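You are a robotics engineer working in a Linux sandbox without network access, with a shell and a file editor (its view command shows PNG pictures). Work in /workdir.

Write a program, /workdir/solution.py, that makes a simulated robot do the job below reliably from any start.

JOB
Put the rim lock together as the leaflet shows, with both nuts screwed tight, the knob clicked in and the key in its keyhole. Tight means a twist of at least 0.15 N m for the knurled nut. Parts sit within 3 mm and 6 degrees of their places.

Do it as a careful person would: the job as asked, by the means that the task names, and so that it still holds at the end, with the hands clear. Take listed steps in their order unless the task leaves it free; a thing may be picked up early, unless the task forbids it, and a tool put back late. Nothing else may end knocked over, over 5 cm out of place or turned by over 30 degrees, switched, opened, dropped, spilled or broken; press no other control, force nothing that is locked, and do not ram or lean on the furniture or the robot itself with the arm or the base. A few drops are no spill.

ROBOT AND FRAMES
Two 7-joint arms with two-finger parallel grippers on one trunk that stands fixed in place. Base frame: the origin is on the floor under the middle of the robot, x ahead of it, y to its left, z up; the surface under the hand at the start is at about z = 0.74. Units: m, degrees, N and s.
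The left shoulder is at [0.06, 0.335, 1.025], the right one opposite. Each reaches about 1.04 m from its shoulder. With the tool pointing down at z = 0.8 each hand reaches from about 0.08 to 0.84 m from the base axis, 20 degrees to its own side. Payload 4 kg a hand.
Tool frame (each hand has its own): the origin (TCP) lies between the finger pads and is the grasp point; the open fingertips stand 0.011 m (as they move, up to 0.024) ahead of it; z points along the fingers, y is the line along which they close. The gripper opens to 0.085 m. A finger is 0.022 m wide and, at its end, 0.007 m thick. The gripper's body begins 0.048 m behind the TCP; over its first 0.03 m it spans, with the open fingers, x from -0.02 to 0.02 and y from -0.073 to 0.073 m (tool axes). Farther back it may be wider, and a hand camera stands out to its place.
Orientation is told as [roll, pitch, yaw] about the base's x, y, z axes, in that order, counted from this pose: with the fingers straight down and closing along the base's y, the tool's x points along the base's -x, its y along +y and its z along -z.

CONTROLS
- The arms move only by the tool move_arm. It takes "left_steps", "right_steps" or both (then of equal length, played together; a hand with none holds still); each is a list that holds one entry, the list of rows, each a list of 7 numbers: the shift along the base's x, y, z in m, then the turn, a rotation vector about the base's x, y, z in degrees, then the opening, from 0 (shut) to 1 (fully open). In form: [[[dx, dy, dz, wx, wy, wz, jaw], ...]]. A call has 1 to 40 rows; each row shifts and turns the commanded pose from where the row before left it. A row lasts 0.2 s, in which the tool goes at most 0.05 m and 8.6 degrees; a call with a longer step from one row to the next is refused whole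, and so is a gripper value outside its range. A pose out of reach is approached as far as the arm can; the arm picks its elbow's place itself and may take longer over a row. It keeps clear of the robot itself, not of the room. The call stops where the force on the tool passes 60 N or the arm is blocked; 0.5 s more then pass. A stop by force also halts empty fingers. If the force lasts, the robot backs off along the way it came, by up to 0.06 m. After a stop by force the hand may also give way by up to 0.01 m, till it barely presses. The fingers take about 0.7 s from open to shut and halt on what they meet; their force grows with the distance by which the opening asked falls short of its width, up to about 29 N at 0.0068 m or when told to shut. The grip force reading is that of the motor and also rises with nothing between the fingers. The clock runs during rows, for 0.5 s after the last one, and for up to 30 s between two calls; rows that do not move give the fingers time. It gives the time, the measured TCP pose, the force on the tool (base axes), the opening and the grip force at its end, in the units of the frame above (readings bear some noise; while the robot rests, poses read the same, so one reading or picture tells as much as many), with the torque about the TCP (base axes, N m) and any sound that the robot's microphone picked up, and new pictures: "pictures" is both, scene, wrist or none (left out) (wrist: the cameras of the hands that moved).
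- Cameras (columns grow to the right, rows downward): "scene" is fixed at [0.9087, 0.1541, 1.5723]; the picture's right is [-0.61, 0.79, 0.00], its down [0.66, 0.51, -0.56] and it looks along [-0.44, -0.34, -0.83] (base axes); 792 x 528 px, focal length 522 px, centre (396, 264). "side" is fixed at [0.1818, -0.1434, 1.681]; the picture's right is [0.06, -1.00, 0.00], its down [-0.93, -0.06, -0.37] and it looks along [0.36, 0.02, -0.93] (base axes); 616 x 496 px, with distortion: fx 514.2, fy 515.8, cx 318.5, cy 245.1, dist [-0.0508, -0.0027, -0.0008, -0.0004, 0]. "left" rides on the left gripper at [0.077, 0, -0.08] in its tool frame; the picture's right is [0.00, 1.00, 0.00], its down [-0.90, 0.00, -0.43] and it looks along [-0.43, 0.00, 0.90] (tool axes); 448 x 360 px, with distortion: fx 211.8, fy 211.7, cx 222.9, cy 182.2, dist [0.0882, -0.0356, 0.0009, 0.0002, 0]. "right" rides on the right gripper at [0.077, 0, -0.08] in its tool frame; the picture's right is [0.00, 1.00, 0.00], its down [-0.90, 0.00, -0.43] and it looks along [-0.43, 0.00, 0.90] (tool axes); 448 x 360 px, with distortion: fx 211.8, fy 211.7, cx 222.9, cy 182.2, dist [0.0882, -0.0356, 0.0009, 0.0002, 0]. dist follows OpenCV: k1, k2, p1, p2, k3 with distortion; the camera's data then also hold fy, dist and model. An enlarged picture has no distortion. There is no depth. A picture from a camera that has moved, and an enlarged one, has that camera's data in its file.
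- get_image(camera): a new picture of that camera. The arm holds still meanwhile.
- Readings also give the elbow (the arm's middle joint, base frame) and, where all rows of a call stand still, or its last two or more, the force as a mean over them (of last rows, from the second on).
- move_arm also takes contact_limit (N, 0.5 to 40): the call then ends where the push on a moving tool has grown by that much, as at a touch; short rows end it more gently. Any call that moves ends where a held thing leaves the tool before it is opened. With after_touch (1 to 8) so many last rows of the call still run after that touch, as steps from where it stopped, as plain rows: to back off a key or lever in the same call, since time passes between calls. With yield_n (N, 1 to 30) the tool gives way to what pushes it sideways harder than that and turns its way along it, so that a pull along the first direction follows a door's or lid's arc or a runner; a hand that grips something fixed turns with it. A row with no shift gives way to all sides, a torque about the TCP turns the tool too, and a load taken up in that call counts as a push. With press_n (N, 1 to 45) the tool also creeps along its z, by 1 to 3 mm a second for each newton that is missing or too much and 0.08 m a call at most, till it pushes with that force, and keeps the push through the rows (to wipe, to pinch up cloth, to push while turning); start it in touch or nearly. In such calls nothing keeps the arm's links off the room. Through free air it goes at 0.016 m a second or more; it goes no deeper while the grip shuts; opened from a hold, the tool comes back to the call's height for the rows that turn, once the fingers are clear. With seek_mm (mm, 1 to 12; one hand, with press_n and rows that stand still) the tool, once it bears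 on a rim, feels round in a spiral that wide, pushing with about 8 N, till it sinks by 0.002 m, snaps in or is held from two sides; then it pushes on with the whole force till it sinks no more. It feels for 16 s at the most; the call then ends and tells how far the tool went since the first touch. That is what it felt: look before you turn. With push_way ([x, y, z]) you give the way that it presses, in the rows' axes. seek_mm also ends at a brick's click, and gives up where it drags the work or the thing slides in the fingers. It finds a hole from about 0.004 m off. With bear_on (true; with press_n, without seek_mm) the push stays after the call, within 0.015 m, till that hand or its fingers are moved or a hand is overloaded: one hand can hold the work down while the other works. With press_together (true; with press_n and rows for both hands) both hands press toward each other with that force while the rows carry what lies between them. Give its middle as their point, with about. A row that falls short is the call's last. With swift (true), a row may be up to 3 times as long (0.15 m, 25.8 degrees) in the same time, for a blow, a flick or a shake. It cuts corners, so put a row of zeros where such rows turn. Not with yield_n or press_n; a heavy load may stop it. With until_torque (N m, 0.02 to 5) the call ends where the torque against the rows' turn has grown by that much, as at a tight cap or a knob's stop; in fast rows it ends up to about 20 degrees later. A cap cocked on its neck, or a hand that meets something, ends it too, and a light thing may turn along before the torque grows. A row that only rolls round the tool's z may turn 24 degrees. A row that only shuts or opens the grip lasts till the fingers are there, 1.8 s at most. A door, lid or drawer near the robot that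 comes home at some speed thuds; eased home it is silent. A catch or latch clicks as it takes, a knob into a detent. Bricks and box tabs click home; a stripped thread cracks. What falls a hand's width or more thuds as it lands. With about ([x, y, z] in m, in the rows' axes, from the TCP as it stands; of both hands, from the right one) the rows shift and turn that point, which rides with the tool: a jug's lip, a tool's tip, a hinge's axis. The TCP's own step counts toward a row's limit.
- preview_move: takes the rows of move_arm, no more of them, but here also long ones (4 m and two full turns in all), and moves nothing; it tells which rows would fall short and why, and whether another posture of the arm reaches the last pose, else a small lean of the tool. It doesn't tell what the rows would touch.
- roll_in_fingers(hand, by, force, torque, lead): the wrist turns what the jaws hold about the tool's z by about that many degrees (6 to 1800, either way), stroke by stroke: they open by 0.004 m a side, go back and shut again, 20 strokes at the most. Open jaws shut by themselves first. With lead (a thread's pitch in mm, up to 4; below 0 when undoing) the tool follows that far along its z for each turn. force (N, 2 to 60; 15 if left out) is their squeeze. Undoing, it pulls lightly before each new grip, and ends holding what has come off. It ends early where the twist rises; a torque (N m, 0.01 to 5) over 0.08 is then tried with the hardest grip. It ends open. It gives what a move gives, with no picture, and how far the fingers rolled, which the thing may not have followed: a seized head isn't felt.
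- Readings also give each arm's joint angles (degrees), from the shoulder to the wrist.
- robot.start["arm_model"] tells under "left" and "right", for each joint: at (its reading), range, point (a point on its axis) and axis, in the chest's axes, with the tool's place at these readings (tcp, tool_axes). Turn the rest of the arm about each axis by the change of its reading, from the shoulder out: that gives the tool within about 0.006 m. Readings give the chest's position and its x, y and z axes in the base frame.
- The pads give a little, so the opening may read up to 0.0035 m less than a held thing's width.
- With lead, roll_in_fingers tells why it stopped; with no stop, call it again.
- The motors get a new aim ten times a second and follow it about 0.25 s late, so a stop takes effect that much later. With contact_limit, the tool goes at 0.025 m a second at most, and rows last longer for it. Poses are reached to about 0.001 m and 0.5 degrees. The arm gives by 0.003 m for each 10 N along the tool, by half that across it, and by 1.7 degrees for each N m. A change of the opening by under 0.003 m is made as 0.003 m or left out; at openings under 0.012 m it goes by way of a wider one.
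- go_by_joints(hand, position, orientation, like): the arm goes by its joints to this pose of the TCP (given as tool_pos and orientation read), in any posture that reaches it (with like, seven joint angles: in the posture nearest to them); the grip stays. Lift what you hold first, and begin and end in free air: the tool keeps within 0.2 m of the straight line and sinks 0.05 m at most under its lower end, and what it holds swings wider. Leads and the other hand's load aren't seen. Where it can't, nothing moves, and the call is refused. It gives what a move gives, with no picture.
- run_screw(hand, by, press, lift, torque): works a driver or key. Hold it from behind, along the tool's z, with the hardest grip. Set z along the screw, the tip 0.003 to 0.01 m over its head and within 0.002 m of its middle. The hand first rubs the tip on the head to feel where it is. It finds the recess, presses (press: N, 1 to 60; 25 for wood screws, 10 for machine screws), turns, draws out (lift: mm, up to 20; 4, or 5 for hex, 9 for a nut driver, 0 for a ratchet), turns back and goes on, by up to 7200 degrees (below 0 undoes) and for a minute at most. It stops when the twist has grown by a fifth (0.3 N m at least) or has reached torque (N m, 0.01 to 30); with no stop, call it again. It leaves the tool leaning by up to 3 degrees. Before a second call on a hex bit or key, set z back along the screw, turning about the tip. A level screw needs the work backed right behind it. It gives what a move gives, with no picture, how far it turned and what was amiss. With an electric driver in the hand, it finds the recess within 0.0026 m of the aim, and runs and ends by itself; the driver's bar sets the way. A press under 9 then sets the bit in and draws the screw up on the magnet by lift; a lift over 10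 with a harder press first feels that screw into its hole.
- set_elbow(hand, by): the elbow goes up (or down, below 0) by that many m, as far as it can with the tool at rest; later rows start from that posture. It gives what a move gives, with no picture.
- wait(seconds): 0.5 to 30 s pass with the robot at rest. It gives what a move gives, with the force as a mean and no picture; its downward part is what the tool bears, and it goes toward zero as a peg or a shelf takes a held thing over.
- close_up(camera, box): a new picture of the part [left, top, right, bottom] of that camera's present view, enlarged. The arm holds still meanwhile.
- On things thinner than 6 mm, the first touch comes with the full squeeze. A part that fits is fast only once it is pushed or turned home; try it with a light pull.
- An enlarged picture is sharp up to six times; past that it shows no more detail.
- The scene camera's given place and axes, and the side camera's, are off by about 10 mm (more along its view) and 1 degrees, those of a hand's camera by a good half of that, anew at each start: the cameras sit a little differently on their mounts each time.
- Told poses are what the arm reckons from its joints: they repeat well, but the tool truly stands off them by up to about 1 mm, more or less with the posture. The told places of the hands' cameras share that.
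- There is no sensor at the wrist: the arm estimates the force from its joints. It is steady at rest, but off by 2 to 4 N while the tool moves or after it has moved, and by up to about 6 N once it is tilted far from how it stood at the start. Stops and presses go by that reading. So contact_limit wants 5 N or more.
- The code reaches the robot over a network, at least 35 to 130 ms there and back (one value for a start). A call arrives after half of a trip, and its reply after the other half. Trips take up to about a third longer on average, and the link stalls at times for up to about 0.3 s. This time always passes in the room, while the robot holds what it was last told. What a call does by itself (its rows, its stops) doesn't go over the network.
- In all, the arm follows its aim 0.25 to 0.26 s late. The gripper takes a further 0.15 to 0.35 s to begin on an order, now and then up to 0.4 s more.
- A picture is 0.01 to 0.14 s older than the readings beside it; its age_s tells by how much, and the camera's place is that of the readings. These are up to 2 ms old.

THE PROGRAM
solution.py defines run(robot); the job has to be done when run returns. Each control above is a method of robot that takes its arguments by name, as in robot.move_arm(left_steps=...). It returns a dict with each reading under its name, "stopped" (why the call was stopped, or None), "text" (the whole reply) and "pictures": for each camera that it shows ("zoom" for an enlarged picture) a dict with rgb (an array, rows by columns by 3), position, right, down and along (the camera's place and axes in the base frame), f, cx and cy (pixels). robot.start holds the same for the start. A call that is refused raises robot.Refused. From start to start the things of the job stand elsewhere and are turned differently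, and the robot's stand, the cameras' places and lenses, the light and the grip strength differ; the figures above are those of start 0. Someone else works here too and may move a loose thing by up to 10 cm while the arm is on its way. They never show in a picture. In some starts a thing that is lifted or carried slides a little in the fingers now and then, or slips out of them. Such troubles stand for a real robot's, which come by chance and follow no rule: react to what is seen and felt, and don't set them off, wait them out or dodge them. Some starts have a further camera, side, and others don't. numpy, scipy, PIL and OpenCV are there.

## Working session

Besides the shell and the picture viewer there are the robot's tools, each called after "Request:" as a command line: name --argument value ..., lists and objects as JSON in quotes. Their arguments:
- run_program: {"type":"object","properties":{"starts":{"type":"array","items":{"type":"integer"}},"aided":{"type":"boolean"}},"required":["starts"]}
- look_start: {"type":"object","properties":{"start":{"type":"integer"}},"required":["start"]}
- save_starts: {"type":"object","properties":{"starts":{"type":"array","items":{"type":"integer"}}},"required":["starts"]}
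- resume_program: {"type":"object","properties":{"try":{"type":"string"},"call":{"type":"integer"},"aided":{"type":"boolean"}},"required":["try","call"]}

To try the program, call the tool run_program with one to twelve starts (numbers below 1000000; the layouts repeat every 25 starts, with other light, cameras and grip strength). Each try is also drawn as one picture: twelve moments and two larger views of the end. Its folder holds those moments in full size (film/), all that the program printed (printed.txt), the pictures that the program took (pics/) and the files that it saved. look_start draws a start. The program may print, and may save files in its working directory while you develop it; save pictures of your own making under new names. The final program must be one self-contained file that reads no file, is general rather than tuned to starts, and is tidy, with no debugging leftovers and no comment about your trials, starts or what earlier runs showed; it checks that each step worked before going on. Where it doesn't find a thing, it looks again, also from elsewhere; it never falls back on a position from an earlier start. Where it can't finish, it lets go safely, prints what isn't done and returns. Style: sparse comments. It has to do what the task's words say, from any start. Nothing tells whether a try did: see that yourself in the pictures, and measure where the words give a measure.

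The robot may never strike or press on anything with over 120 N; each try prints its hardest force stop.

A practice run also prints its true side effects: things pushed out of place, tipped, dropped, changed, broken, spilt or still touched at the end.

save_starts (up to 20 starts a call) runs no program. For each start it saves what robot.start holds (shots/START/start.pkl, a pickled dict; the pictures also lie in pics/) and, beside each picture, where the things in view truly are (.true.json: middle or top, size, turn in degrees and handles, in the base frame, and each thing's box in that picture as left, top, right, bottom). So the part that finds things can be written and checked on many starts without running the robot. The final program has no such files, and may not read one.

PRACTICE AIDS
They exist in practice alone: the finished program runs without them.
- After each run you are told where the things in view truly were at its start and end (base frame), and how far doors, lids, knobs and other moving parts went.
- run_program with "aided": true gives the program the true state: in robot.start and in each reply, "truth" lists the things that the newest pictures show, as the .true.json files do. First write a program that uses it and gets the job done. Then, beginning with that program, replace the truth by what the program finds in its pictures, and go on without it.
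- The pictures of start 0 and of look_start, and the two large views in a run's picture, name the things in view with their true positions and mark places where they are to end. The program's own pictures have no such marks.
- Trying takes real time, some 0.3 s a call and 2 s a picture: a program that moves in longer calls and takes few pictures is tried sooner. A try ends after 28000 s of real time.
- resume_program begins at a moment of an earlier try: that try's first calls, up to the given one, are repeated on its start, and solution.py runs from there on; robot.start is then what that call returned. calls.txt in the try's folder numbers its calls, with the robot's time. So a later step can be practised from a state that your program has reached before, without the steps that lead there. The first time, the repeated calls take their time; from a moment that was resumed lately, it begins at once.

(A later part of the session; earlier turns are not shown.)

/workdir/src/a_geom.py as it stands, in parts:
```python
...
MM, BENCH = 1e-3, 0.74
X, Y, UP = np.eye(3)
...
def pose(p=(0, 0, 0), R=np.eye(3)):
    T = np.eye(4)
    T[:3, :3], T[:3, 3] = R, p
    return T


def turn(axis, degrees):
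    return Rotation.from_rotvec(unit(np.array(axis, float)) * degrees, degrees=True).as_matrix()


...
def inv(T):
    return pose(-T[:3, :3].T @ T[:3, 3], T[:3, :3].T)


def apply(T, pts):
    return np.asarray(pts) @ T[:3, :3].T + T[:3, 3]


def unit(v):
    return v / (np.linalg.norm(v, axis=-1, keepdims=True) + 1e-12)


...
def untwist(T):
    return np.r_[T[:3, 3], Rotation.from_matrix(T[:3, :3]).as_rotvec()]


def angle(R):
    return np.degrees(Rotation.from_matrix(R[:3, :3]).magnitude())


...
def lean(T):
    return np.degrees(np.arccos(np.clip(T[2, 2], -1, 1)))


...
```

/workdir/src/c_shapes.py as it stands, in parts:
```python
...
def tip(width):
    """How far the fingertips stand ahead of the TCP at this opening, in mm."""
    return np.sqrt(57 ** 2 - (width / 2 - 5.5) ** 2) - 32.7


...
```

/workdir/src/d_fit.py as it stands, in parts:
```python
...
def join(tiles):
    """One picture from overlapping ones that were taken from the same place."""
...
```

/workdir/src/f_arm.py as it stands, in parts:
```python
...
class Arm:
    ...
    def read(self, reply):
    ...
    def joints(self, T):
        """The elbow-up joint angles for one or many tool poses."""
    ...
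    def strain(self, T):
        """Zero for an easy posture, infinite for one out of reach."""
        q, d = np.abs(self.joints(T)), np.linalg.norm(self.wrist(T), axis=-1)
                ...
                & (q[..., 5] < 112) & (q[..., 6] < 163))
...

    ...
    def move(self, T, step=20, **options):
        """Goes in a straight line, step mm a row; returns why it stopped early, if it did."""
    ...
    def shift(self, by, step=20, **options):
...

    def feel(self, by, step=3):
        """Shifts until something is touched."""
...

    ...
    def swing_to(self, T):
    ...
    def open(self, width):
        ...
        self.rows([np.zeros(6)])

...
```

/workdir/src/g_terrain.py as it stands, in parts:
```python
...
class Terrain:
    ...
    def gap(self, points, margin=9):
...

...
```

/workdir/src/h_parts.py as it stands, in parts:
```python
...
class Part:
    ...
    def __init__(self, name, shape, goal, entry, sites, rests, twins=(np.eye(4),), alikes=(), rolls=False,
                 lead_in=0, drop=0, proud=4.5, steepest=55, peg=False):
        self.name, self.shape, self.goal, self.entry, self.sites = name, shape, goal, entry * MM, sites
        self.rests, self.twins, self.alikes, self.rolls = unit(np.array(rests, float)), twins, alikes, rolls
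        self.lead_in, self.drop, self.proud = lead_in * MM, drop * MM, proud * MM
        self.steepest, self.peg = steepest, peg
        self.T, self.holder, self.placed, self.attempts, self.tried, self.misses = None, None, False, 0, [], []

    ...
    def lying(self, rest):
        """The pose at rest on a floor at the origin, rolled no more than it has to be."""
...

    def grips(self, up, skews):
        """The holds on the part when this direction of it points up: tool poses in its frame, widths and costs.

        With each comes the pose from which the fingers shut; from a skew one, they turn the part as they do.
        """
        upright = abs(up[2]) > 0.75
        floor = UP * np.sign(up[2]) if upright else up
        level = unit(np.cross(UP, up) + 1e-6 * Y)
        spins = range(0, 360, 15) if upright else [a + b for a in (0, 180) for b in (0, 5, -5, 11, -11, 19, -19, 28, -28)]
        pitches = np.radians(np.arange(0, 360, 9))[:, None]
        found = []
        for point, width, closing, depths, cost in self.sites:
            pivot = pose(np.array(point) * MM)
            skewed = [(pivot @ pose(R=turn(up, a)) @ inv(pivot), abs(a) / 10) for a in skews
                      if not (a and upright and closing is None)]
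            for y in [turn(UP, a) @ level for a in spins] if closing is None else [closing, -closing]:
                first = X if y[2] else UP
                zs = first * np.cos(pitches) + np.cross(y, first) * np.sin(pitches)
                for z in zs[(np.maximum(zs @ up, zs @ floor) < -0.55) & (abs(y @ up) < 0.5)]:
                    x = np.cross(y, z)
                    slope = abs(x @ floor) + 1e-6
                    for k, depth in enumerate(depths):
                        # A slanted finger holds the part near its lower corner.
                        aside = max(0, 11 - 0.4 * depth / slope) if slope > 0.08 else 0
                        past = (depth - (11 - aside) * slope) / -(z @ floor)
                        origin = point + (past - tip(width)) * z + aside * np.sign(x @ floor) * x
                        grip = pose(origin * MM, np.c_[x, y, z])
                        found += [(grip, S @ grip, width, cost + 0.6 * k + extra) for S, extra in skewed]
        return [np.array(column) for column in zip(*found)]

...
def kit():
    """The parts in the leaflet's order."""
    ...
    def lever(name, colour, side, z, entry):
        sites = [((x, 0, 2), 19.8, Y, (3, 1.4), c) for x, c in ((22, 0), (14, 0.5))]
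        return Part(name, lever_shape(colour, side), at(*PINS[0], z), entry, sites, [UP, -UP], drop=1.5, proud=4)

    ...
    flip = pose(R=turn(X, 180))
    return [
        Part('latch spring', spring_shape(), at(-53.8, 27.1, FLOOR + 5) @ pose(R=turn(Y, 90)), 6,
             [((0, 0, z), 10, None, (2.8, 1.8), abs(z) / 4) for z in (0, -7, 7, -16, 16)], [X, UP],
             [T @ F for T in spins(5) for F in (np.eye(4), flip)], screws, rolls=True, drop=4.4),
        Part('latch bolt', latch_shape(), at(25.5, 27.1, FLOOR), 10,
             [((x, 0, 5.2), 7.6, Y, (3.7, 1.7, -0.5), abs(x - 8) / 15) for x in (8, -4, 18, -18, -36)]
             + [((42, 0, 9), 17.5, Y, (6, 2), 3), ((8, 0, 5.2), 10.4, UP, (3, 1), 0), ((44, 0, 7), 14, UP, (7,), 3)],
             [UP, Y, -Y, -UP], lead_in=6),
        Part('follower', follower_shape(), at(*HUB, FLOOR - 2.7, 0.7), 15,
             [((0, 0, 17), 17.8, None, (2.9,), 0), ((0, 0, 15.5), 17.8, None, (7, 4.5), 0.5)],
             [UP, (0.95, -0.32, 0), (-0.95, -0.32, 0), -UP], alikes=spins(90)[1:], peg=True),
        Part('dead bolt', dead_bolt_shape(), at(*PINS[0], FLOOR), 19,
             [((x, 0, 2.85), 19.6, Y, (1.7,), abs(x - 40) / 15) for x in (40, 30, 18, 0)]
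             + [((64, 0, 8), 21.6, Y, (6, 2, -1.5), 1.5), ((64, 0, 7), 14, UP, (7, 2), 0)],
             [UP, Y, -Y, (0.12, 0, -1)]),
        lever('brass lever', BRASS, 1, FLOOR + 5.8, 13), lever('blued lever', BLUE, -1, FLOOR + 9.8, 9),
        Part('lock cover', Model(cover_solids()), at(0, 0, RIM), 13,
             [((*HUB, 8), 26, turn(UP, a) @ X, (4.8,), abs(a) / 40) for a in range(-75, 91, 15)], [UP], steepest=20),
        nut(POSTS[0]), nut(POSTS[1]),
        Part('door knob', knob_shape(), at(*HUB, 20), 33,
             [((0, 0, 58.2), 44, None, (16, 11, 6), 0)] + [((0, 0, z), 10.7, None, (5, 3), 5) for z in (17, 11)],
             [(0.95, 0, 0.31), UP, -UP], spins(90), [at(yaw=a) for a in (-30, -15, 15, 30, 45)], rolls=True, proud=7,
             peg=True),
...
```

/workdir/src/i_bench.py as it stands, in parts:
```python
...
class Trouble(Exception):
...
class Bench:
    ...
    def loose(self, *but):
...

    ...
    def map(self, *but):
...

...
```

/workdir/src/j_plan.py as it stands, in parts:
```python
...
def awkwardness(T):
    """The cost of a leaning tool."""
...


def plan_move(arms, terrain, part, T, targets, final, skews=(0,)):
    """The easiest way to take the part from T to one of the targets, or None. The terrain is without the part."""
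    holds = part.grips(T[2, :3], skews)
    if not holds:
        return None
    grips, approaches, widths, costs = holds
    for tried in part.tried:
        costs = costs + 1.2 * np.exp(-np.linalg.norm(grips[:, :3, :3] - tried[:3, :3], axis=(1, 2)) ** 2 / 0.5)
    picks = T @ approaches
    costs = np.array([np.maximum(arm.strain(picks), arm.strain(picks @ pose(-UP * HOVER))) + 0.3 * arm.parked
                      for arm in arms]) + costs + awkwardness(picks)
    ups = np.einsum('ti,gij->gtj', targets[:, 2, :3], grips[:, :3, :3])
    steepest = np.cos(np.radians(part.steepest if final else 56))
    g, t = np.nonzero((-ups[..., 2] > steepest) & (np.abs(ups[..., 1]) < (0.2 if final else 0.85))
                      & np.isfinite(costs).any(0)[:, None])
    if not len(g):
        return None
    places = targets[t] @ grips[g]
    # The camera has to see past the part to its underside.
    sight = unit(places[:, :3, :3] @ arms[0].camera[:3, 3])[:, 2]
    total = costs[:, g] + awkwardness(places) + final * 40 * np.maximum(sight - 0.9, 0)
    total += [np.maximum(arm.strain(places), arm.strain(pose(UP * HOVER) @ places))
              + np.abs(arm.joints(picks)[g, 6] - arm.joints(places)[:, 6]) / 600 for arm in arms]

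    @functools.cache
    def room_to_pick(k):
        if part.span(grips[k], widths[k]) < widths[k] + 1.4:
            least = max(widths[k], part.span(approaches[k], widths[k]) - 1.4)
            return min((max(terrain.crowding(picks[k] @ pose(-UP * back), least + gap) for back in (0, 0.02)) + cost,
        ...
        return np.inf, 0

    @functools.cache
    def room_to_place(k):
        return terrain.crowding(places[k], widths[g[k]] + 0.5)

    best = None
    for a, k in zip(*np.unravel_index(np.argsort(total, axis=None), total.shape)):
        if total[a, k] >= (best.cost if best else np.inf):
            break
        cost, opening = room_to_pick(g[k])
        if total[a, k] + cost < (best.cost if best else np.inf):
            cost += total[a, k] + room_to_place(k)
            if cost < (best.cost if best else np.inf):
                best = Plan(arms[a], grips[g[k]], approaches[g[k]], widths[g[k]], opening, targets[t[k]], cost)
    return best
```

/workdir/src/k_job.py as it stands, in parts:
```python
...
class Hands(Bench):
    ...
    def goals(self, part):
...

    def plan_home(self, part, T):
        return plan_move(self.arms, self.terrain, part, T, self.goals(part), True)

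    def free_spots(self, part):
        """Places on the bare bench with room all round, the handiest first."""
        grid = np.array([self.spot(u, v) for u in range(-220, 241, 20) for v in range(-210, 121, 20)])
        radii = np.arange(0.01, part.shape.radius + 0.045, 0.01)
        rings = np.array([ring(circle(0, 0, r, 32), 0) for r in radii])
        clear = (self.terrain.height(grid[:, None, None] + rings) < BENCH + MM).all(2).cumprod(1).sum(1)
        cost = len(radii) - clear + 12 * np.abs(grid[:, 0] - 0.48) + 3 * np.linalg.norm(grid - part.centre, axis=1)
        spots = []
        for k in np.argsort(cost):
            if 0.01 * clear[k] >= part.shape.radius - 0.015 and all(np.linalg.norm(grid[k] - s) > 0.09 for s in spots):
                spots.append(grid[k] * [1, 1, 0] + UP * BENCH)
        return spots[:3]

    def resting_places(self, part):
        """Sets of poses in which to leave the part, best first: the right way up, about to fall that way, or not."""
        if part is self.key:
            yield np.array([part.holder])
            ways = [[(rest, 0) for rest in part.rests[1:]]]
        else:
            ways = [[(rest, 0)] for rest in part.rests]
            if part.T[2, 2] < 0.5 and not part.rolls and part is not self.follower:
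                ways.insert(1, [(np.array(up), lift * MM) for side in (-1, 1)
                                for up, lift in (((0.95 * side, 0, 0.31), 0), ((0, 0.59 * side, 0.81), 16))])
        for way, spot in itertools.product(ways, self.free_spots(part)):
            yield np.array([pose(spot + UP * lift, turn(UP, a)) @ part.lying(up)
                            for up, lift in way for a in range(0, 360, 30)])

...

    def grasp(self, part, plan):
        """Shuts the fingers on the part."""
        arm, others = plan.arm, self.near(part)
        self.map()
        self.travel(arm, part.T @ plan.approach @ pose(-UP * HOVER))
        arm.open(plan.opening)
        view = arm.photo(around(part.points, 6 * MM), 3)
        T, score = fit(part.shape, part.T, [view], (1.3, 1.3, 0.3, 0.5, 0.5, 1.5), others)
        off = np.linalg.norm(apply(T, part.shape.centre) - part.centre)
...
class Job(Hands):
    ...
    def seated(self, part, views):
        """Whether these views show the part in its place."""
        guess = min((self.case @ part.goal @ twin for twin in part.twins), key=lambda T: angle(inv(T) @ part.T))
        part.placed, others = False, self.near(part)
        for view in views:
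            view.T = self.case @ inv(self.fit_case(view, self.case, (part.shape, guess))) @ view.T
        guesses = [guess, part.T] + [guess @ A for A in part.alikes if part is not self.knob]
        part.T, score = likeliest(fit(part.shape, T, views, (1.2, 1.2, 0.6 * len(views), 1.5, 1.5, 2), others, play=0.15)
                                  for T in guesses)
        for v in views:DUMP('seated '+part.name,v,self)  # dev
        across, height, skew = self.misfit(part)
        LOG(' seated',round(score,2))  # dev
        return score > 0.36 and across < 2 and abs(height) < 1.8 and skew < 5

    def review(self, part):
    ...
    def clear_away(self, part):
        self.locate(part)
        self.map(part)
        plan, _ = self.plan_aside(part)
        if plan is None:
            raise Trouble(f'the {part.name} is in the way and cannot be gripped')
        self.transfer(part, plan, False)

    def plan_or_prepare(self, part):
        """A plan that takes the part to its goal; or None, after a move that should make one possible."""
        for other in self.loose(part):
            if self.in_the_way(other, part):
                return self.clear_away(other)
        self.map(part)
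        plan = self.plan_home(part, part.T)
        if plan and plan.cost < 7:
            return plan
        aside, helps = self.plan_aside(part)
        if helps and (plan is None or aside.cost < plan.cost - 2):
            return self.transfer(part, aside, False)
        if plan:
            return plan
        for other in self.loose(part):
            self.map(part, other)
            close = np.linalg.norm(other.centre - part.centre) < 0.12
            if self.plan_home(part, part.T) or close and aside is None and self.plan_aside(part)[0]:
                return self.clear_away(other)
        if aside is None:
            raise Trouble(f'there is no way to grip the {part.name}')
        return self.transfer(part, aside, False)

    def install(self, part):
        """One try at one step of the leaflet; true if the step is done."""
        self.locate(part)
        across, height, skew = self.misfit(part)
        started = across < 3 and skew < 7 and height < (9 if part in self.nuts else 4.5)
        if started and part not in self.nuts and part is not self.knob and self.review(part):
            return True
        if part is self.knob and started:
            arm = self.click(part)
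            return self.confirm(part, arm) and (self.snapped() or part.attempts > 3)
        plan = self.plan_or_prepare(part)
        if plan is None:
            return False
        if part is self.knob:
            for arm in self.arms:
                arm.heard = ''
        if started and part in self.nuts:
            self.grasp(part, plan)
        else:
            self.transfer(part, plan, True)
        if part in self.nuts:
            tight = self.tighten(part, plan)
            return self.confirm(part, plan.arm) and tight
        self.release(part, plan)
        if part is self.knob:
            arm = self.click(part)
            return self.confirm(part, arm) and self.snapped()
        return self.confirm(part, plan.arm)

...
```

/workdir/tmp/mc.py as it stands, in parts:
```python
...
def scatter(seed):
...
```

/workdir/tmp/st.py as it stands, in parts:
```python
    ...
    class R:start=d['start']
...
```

View /workdir/tmp/a.png

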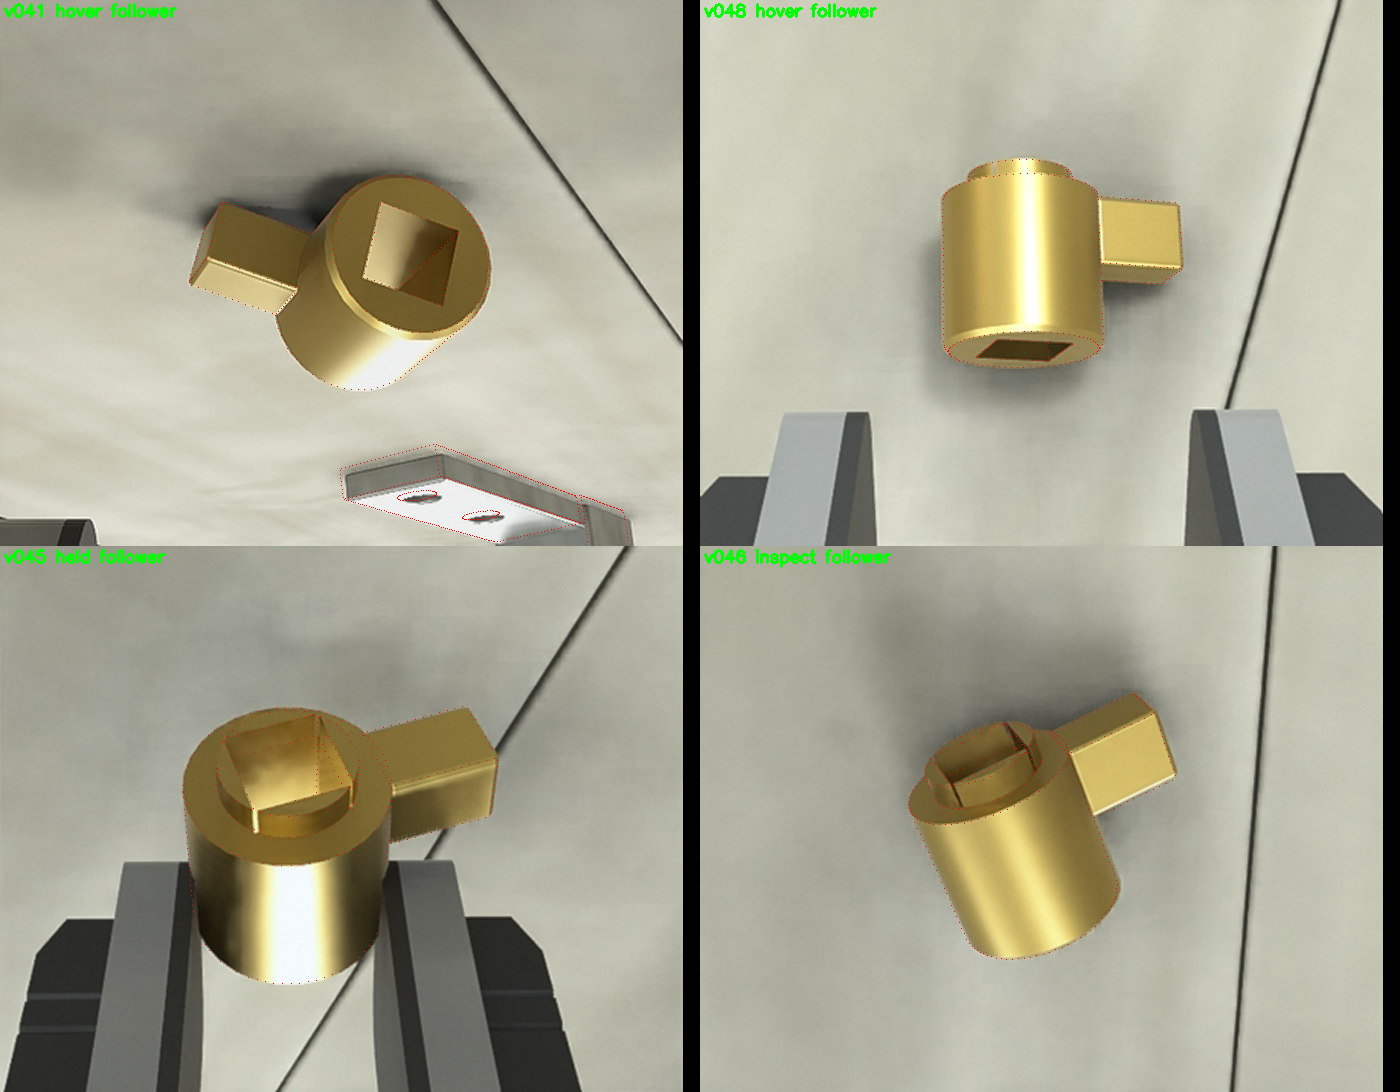

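```bash
cd /workdir; cp -r src src_v2; python3 - <<'EOF'
import re
def sub(f,a,b,n=1):
    s=open(f).read();assert s.count(a)>=1,(f,a);open(f,'w').write(s.replace(a,b) if n==0 else s.replace(a,b,n))
# planner
sub('src/j_plan.py','''def plan_move(arms, terrain, part, T, targets, final, skews=(0,)):
    """The easiest way to take the part from T to one of the targets, or None. The terrain is without the part."""
    holds = part.grips(T[2, :3], skews)
    if not holds:
        return None
''','''def cost_of(plan):
    return plan.cost if plan else np.inf


def plan_move(arms, terrain, part, T, targets, onward=None, skews=(0,)):
    """The easiest way to take the part from T to one of the targets, or None. The terrain is without the part.

    If the targets are only stops on the way, onward is the cost of going on from each.
    """
    final = onward is None
    onward = np.zeros(len(targets)) if final else onward
    holds = part.grips(tuple(T[2, :3].round(3)), skews)
    if not holds:
        return None
''')
sub('src/j_plan.py','''& np.isfinite(costs).any(0)[:, None])''','''& np.isfinite(costs).any(0)[:, None] & np.isfinite(onward))''')
sub('src/j_plan.py','''total = costs[:, g] + awkwardness(places) + final''','''total = costs[:, g] + onward[t] + awkwardness(places) + final''')
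s=open('src/j_plan.py').read()
s=s.replace('(best.cost if best else np.inf)','cost_of(best)')
open('src/j_plan.py','w').write(s)
sub('src/h_parts.py','''    def grips(self, up, skews):''','''    @functools.lru_cache(40)
    def grips(self, up, skews):''')
sub('src/h_parts.py','''        upright = abs(up[2]) > 0.75
''','''        up = np.array(up)
        upright = abs(up[2]) > 0.75
''')
sub('src/h_parts.py','''[((0, 0, 17), 17.8, None, (2.9,), 0), ((0, 0, 15.5), 17.8, None, (7, 4.5), 0.5)],''','''[((0, 0, 12), 17.8, None, (6,), 0), ((0, 0, 18.5), 17.8, None, (6.5, 5.5, 4.4), 0.8)],''')
s=open('src/k_job.py').read()
a=s.index('    def resting_places');b=s.index('    def grasp')
s=s[:a]+'''    def resting_places(self, part, spot):
        """The poses in which the part can be left at this spot, and the cost of going from each to its goal."""
        def turned(up, lift=0):
            return [pose(spot + UP * lift * MM, turn(UP, a)) @ part.lying(np.array(up)) for a in range(0, 360, 30)]

        if part is self.key:
            stops = [part.holder] + turned(Y) + turned(-Y)
        else:
            stops = [T for rest in part.rests for T in turned(rest)]
        onward = [cost_of(self.plan_home(part, T)) for T in stops]
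        if part.flat and part.T[2, 2] < 0.5:
            # Let go past its tipping point, it falls the right way up.
            stops += [T for side in (-1, 1) for T in turned((0.95 * side, 0, 0.31)) + turned((0, 0.59 * side, 0.81), 16)]
        return np.array(stops), np.r_[onward, [7] * (len(stops) - len(onward))]

    def plan_aside(self, part, most=np.inf):
        """The first move of the easiest way to the goal over free places; the rest counts for no more than most."""
        plan = functools.partial(plan_move, self.arms, self.terrain, part)
        for spot in self.free_spots(part):
            stops, onward = self.resting_places(part, spot)
            onward = np.minimum(onward, most)
            for limit in 11, 18, np.inf:
                best = plan(part.T, stops, onward + 2)
                if cost_of(best) > limit - 1:
                    best = plan(part.T, stops, onward + 2, (0, -20, 20, -40, 40))
                if cost_of(best) < limit:
                    return best
                if not plan(part.T, stops, np.zeros(len(stops)), (0, -20, 20, -40, 40)):
                    break
                onward = np.minimum(onward, [cost_of(plan(T, stops, onward + 2)) for T in stops])
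        return None

'''+s[b:]
s=s.replace("self.goals(part), True)","self.goals(part))")
s=s.replace("plan, _ = self.plan_aside(part)","plan = self.plan_aside(part, 8)")
a=s.index("        plan = self.plan_home(part, part.T)\n        if plan and plan.cost < 7");b=s.index('    def install')
s=s[:a]+'''        plan = self.plan_home(part, part.T)
        aside = self.plan_aside(part) if cost_of(plan) > 7 else None
        if cost_of(aside) < cost_of(plan):
            return self.transfer(part, aside, False)
        if plan:
            return plan
        for other in sorted(self.loose(part), key=lambda p: np.linalg.norm(p.centre - part.centre))[:3]:
            self.map(part, other)
            if self.plan_home(part, part.T) or self.plan_aside(part):
                return self.clear_away(other)
        raise Trouble(f'there is no way to grip the {part.name}')

'''+s[b:]
s=s.replace('''        return score > 0.36 and across < 2 and abs(height) < 1.8 and skew < 5
''','''        good = score > 0.36 and across < 2 and abs(height) < 1.8 and skew < 5
        if good:
            part.T = guess
        return good
''')
open('src/k_job.py','w').write(s)
sub('src/h_parts.py','''lead_in=0, drop=0,''','''flat=False, lead_in=0, drop=0,''')
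sub('src/h_parts.py','''self.steepest, self.peg = steepest, peg''','''self.flat, self.steepest, self.peg = flat, steepest, peg''')
sub('src/h_parts.py','''[UP, -UP], drop=1.5, proud=4)''','''[UP, -UP], flat=True, drop=1.5, proud=4)''')
sub('src/h_parts.py','''[UP, Y, -Y, -UP], lead_in=6)''','''[UP, Y, -Y, -UP], flat=True, lead_in=6)''')
sub('src/h_parts.py','''[UP, Y, -Y, (0.12, 0, -1)]),''','''[UP, Y, -Y, (0.12, 0, -1)], flat=True),''')
sub('src/k_job.py','''cost = len(radii) - clear + 12 * np.abs(grid[:, 0] - 0.48) + 3 * np.linalg.norm(grid - part.centre, axis=1)''','''edge = np.maximum(-apply(inv(self.case), grid)[:, 1] - 0.1, 0)
        cost = (len(radii) - clear + 12 * np.abs(grid[:, 0] - 0.48) + 3 * np.linalg.norm(grid - part.centre, axis=1)
                + 20 * edge)''')
EOF
cat > tmp/mc2.py <<'EOF'
from tmp.mc import *
# every part in every rest, earlier parts placed
def one(seed,i,k):
    r=np.random.default_rng(seed*100+i);b=scatter(seed);out=[]
    for p in b.parts[:i]:p.T=b.case@p.goal;p.placed=True
    p=b.parts[i];b.map(p)
    while 1:
        u,v=r.uniform(-230,230),r.uniform(-200,110)
        p.T=pose(R=turn(UP,r.uniform(0,360)));p.T=pose(b.spot(u,v),turn(UP,r.uniform(0,360)))@p.lying(p.rests[k])
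        if b.terrain.gap(p.points,2)>-2e-4:break
    b.locate=lambda p:0
    def transfer(p,plan,final):
        out.append('%s%s:%s %.1f w%.0f+%.0f t%d/%d s%d z%.0f>%s'%('' if final else '~',p.name[-5:],plan.arm.side[0],plan.cost,plan.width,plan.opening-plan.width,180-lean(p.T@plan.approach),180-lean(plan.target@plan.grip),angle(inv(plan.grip)@plan.approach),1e3*apply(plan.grip,UP*tip(plan.width)*MM)[2],plan.target[2,:3].round(1)+0))
        p.T=plan.target
        if not final and max(p.rests@p.T[2,:3])<.97 and p.flat:p.T=pose(p.centre*[1,1,0]+UP*BENCH)@p.lying(UP)
    b.transfer=transfer
    for n in range(6):
        try:plan=b.plan_or_prepare(p)
        except Trouble as e:out.append('FAIL %s %s'%(e,apply(inv(b.case),p.centre)*1e3));plan=0;break
        if plan:transfer(p,plan,True);break
    if plan is None:out.append('FAIL loop')
    return out
if __name__=='__main__':
  seed=int(sys.argv[1])
  for i in map(int,sys.argv[2:]):
    for k in range(len(K:=kit()[i].rests)):
        if i==10 and k==0:continue
        t=time.time();o=one(seed,i,k);print(seed,i,K[k].round(1)+0,' | '.join(o),'%.0fs'%(time.time()-t),flush=True)
EOF
nproc; export OMP_NUM_THREADS=1 OPENBLAS_NUM_THREADS=1; (for g in "0 1" "2" "3 4" "7" "9" "10"; do timeout 550 ./py tmp/mc2.py 1 $g > "tmp/mc2_${g// /_}.txt" 2>&1 & done; wait); cat tmp/mc2_*.txt
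```

```text
2
1 0 [1. 0. 0.] pring:l 1.1 w10+9 t0/0 s0 z-0>[1. 0. 0.] 2s
1 10 [0. 1. 0.] FAIL there is no way to grip the door key [100.084  95.599   4.   ] 5s
1 10 [ 0. -1.  0.] FAIL there is no way to grip the door key [100.084  95.599   4.   ] 6s
1 2 [0. 0. 1.] lower:r 1.7 w18+9 t9/8 s0 z14>[0. 0. 1.] 2s
1 2 [ 0.9 -0.3  0. ] ~lower:r 11.6 w18+9 t45/45 s0 z10>[0. 0. 1.] | lower:l 1.4 w18+9 t9/8 s0 z14>[0. 0. 1.] 21s
1 2 [-0.9 -0.3  0. ] ~lower:r 11.4 w18+9 t45/44 s0 z10>[0. 0. 1.] | lower:l 1.4 w18+9 t8/8 s0 z14>[0. 0. 1.] 17s
1 2 [ 0.  0. -1.] FAIL there is no way to grip the follower [ 220.173 -108.348   10.15 ] 353s
1 3 [0. 0. 1.]  bolt:r 3.0 w20+9 t0/0 s0 z1>[0. 0. 1.] 1s
1 3 [0. 1. 0.] ~ bolt:l 20.9 w14+9 t0/0 s0 z7>[0. 1. 0.] | ~ bolt:l 18.5 w14+9 t45/47 s0 z7>[1.  0.  0.3] |  bolt:r 3.1 w20+9 t0/0 s0 z1>[0. 0. 1.] 29s
1 3 [ 0. -1.  0.] ~ bolt:l 21.1 w14+9 t0/0 s0 z7>[ 0. -1.  0.] | ~ bolt:l 18.7 w14+9 t45/47 s0 z7>[1.  0.  0.3] |  bolt:r 3.1 w20+9 t0/0 s0 z1>[0. 0. 1.] 26s
1 3 [ 0.1  0.  -1. ] ~ bolt:r 16.5 w20+9 t47/54 s0 z-4>[1.  0.  0.3] |  bolt:r 3.1 w20+9 t0/0 s0 z1>[0. 0. 1.] 8s
1 4 [0. 0. 1.] lever:l 3.0 w20+9 t0/0 s0 z1>[0. 0. 1.] 1s
1 4 [ 0.  0. -1.] FAIL there is no way to grip the brass lever [ -61.586 -117.742    1.958] 172s
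1 7 [0. 0. 1.] d nut:r 0.3 w25+9 t0/0 s0 z4>[0. 0. 1.] 1s
1 7 [1. 0. 0.] FAIL there is no way to grip the knurled nut [  -4.06  -176.275   12.6  ] 435s
1 9 [1.  0.  0.3]  knob:r 5.2 w44+9 t26/45 s0 z49>[0. 0. 1.] 1s
1 9 [0. 0. 1.]  knob:r 0.3 w44+9 t0/0 s0 z42>[0. 0. 1.] 1s
1 9 [ 0.  0. -1.] FAIL there is no way to grip the door knob [  45.656 -139.705   35.967] 282s
```

```bash
cd /workdir; cat > tmp/main.py <<'EOF'


def run(robot):
    job=Job(robot);L,R=job.arms
    for a in job.arms:a.swing_to(a.home)
    c=np.array([0.5,0,0.98])
    def frame(z,y):
        z=unit(np.array(z,float));y=unit(np.array(y,float));return np.c_[np.cross(y,z),y,z]
    def best(arm,p,z,y):
        Ts=[pose(p,frame(z,s*np.array(y))) for s in (1,-1)]
        print([arm.strain(T) for T in Ts],[arm.joints(T) for T in Ts]);return min(Ts,key=arm.strain)
    for zl,yl,zr,yr,back in (([0,-1,0],[1,0,0],[0,1,0],[1,0,0],2),([0,-1,0],[1,0,0],[0,1,0],[0,0,1],-4),([0,-1,-1],[1,0,0],[0,1,-1],[1,0,0],13)):
        for a in job.arms:a.open(30)
        A=best(L,c,zl,yl)@pose(-UP*(tip(30)+back)*MM);B=best(R,c,zr,yr)@pose(-UP*(tip(30)+back)*MM)
        print('L',L.swing_to(A),untwist(inv(A)@L.T)*1e3)
        print('R',R.swing_to(B@pose(-UP*.15)))
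        print(R.move(B@pose(-UP*.03)),R.feel(B[:3,2]*.03),untwist(inv(B)@R.T)*1e3,L.force,R.force)
        print(R.reply['text'][:200])
        robot.get_image(camera='right');robot.close_up(camera='scene',box=[200,100,560,340])
        L.shift(-A[:3,2]*.15);print(L.swing_to(L.home),R.swing_to(R.home))
EOF
./build devhook.py tmp/main.py
```

```text
1842 solution.py
```

Request:
run_program --starts '[6]'

```text
start 6: the program ran to its end; ended at 106 s after 35 calls; force stops 0; side effects: none; picture: runs/019_start6/film.png
truly, at the start (base frame, m): latch bolt middle [0.673, 0.037, 0.747], turned 91.0 degrees; latch spring middle [0.67, 0.308, 0.745], turned 104.0 degrees; follower middle [0.414, -0.052, 0.75], turned 78.0 degrees; dead bolt middle [0.388, 0.101, 0.747], turned 137.0 degrees; brass lever middle [0.519, 0.251, 0.759], turned -90.0 degrees; blued lever middle [0.557, 0.251, 0.759], turned -90.0 degrees; lock cover middle [0.402, 0.26, 0.747], turned -112.0 degrees; door key middle [0.583, -0.133, 0.784], turned -90.0 degrees; knurled nut middle [0.664, 0.165, 0.746], turned 41.0 degrees; knurled nut middle [0.386, -0.097, 0.746], turned -123.0 degrees; door knob middle [0.674, -0.152, 0.755], turned 96.0 degrees; door board middle [0.512, 0.42, 0.781], turned -90.0 degrees; door board middle [0.552, 0.42, 0.781], turned -90.0 degrees; door board middle [0.592, 0.42, 0.781], turned -90.0 degrees; door board middle [0.632, 0.42, 0.781], turned -90.0 degrees; oak peg middle [0.42, 0.383, 0.767], turned -90.0 degrees
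truly, at the end (base frame, m): latch bolt middle [0.673, 0.037, 0.747], turned 91.0 degrees; latch spring middle [0.67, 0.308, 0.745], turned 104.0 degrees; follower middle [0.414, -0.052, 0.75], turned 78.0 degrees; dead bolt middle [0.388, 0.101, 0.747], turned 137.0 degrees; brass lever middle [0.519, 0.251, 0.759], turned -90.0 degrees; blued lever middle [0.557, 0.251, 0.759], turned -90.0 degrees; lock cover middle [0.402, 0.26, 0.747], turned -112.0 degrees; door key middle [0.583, -0.133, 0.784], turned -90.0 degrees; knurled nut middle [0.664, 0.165, 0.746], turned 41.0 degrees; knurled nut middle [0.386, -0.097, 0.746], turned -123.0 degrees; door knob middle [0.674, -0.152, 0.755], turned 96.0 degrees; oak peg middle [0.42, 0.459, 0.767], turned -90.0 degrees; oak peg middle [0.42, 0.421, 0.767], turned -90.0 degrees; setting plate middle [0.494, -0.6, 0.761], turned -90.0 degrees; oak peg middle [0.42, 0.383, 0.767], turned -90.0 degrees; drum clamp plate middle [0.494, -0.652, 0.762], turned -90.0 degrees
[array(1.06), array(1.7)] [array([  2.68,  53.23,   0.  , 107.54, -92.53,  89.12, -19.21]), array([  2.68,  53.23,   0.  , 107.54, -92.53,  89.12, 160.79])]
[array(1.7), array(1.06)] [array([  2.65,  53.21,   0.  , 107.59, -92.5 ,  89.13, 160.83]), array([  2.65,  53.21,   0.  , 107.59, -92.5 ,  89.13, -19.17])]
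L None [0.1  0.3  0.4  0.   3.44 0.57]
R None
None None [ 0.1   0.    0.2   1.75  0.   -0.  ] [-1.2 -3.8  1.1] [ 2.1 -5.7  6.6]
clock: 33.8
left_tool_pos: [0.5002, 0.025, 0.9799]
left_orientation: [9.4, -89.8, -99.4]
left_ft_force: [-1.1, -4.4, 0.6]
left_torque: [0.05, -0.16, 0.51]
left_grip_width: 0.03
left_grip_force: 0.0
le
None None
[array(1.06), array(1.7)] [array([  2.68,  53.23,   0.  , 107.54, -92.53,  89.12, -19.21]), array([  2.68,  53.23,   0.  , 107.54, -92.53,  89.12, 160.79])]
[array(1.06), array(1.06)] [array([   2.65,   53.21,    0.  ,  107.59,  -92.5 ,   89.13, -109.17]), array([  2.65,  53.21,   0.  , 107.59, -92.5 ,  89.13,  70.83])]
L None [-0.5   0.4   0.1   3.49  0.   -0.  ]
R None
None None [-0.2  -0.4   0.1  -0.    1.75 -5.24] [-1.2 -3.   1.4] [ 1.1 -5.9  6.7]
clock: 61.4
left_tool_pos: [0.5005, 0.0196, 0.9805]
left_orientation: [-58.8, -90.0, -31.3]
left_ft_force: [-1.2, -3.2, 1.2]
left_torque: [0.02, -0.2, 0.44]
left_grip_width: 0.03
left_grip_force: 0.1

None None
[array(0.4), array(0.4)] [array([ 14.19,  29.29,   0.  ,  98.6 , -56.63,  55.17, -68.75]), array([ 14.19,  29.29,   0.  ,  98.6 , -56.63,  55.17, 111.25])]
[array(0.4), array(0.4)] [array([ 14.17,  29.25,   0.  ,  98.67, -56.64,  55.17, 111.29]), array([ 14.17,  29.25,   0.  ,  98.67, -56.64,  55.17, -68.71])]
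L None [-0.21 -0.2   0.23  0.21  1.74  3.71]
R None
None None [-0.14  0.1  -0.55 -0.21 -1.74  3.71] [ 0.3 -0.8  0.7] [-1.4 -4.   3.2]
clock: 91.7
left_tool_pos: [0.4999, 0.0258, 1.0059]
left_orientation: [0.3, -44.9, -90.3]
left_ft_force: [-0.4, -1.1, 1.0]
left_torque: [0.26, 0.03, 0.2]
left_grip_width: 0.03
left_grip_force: 0.1
lef
None None
```

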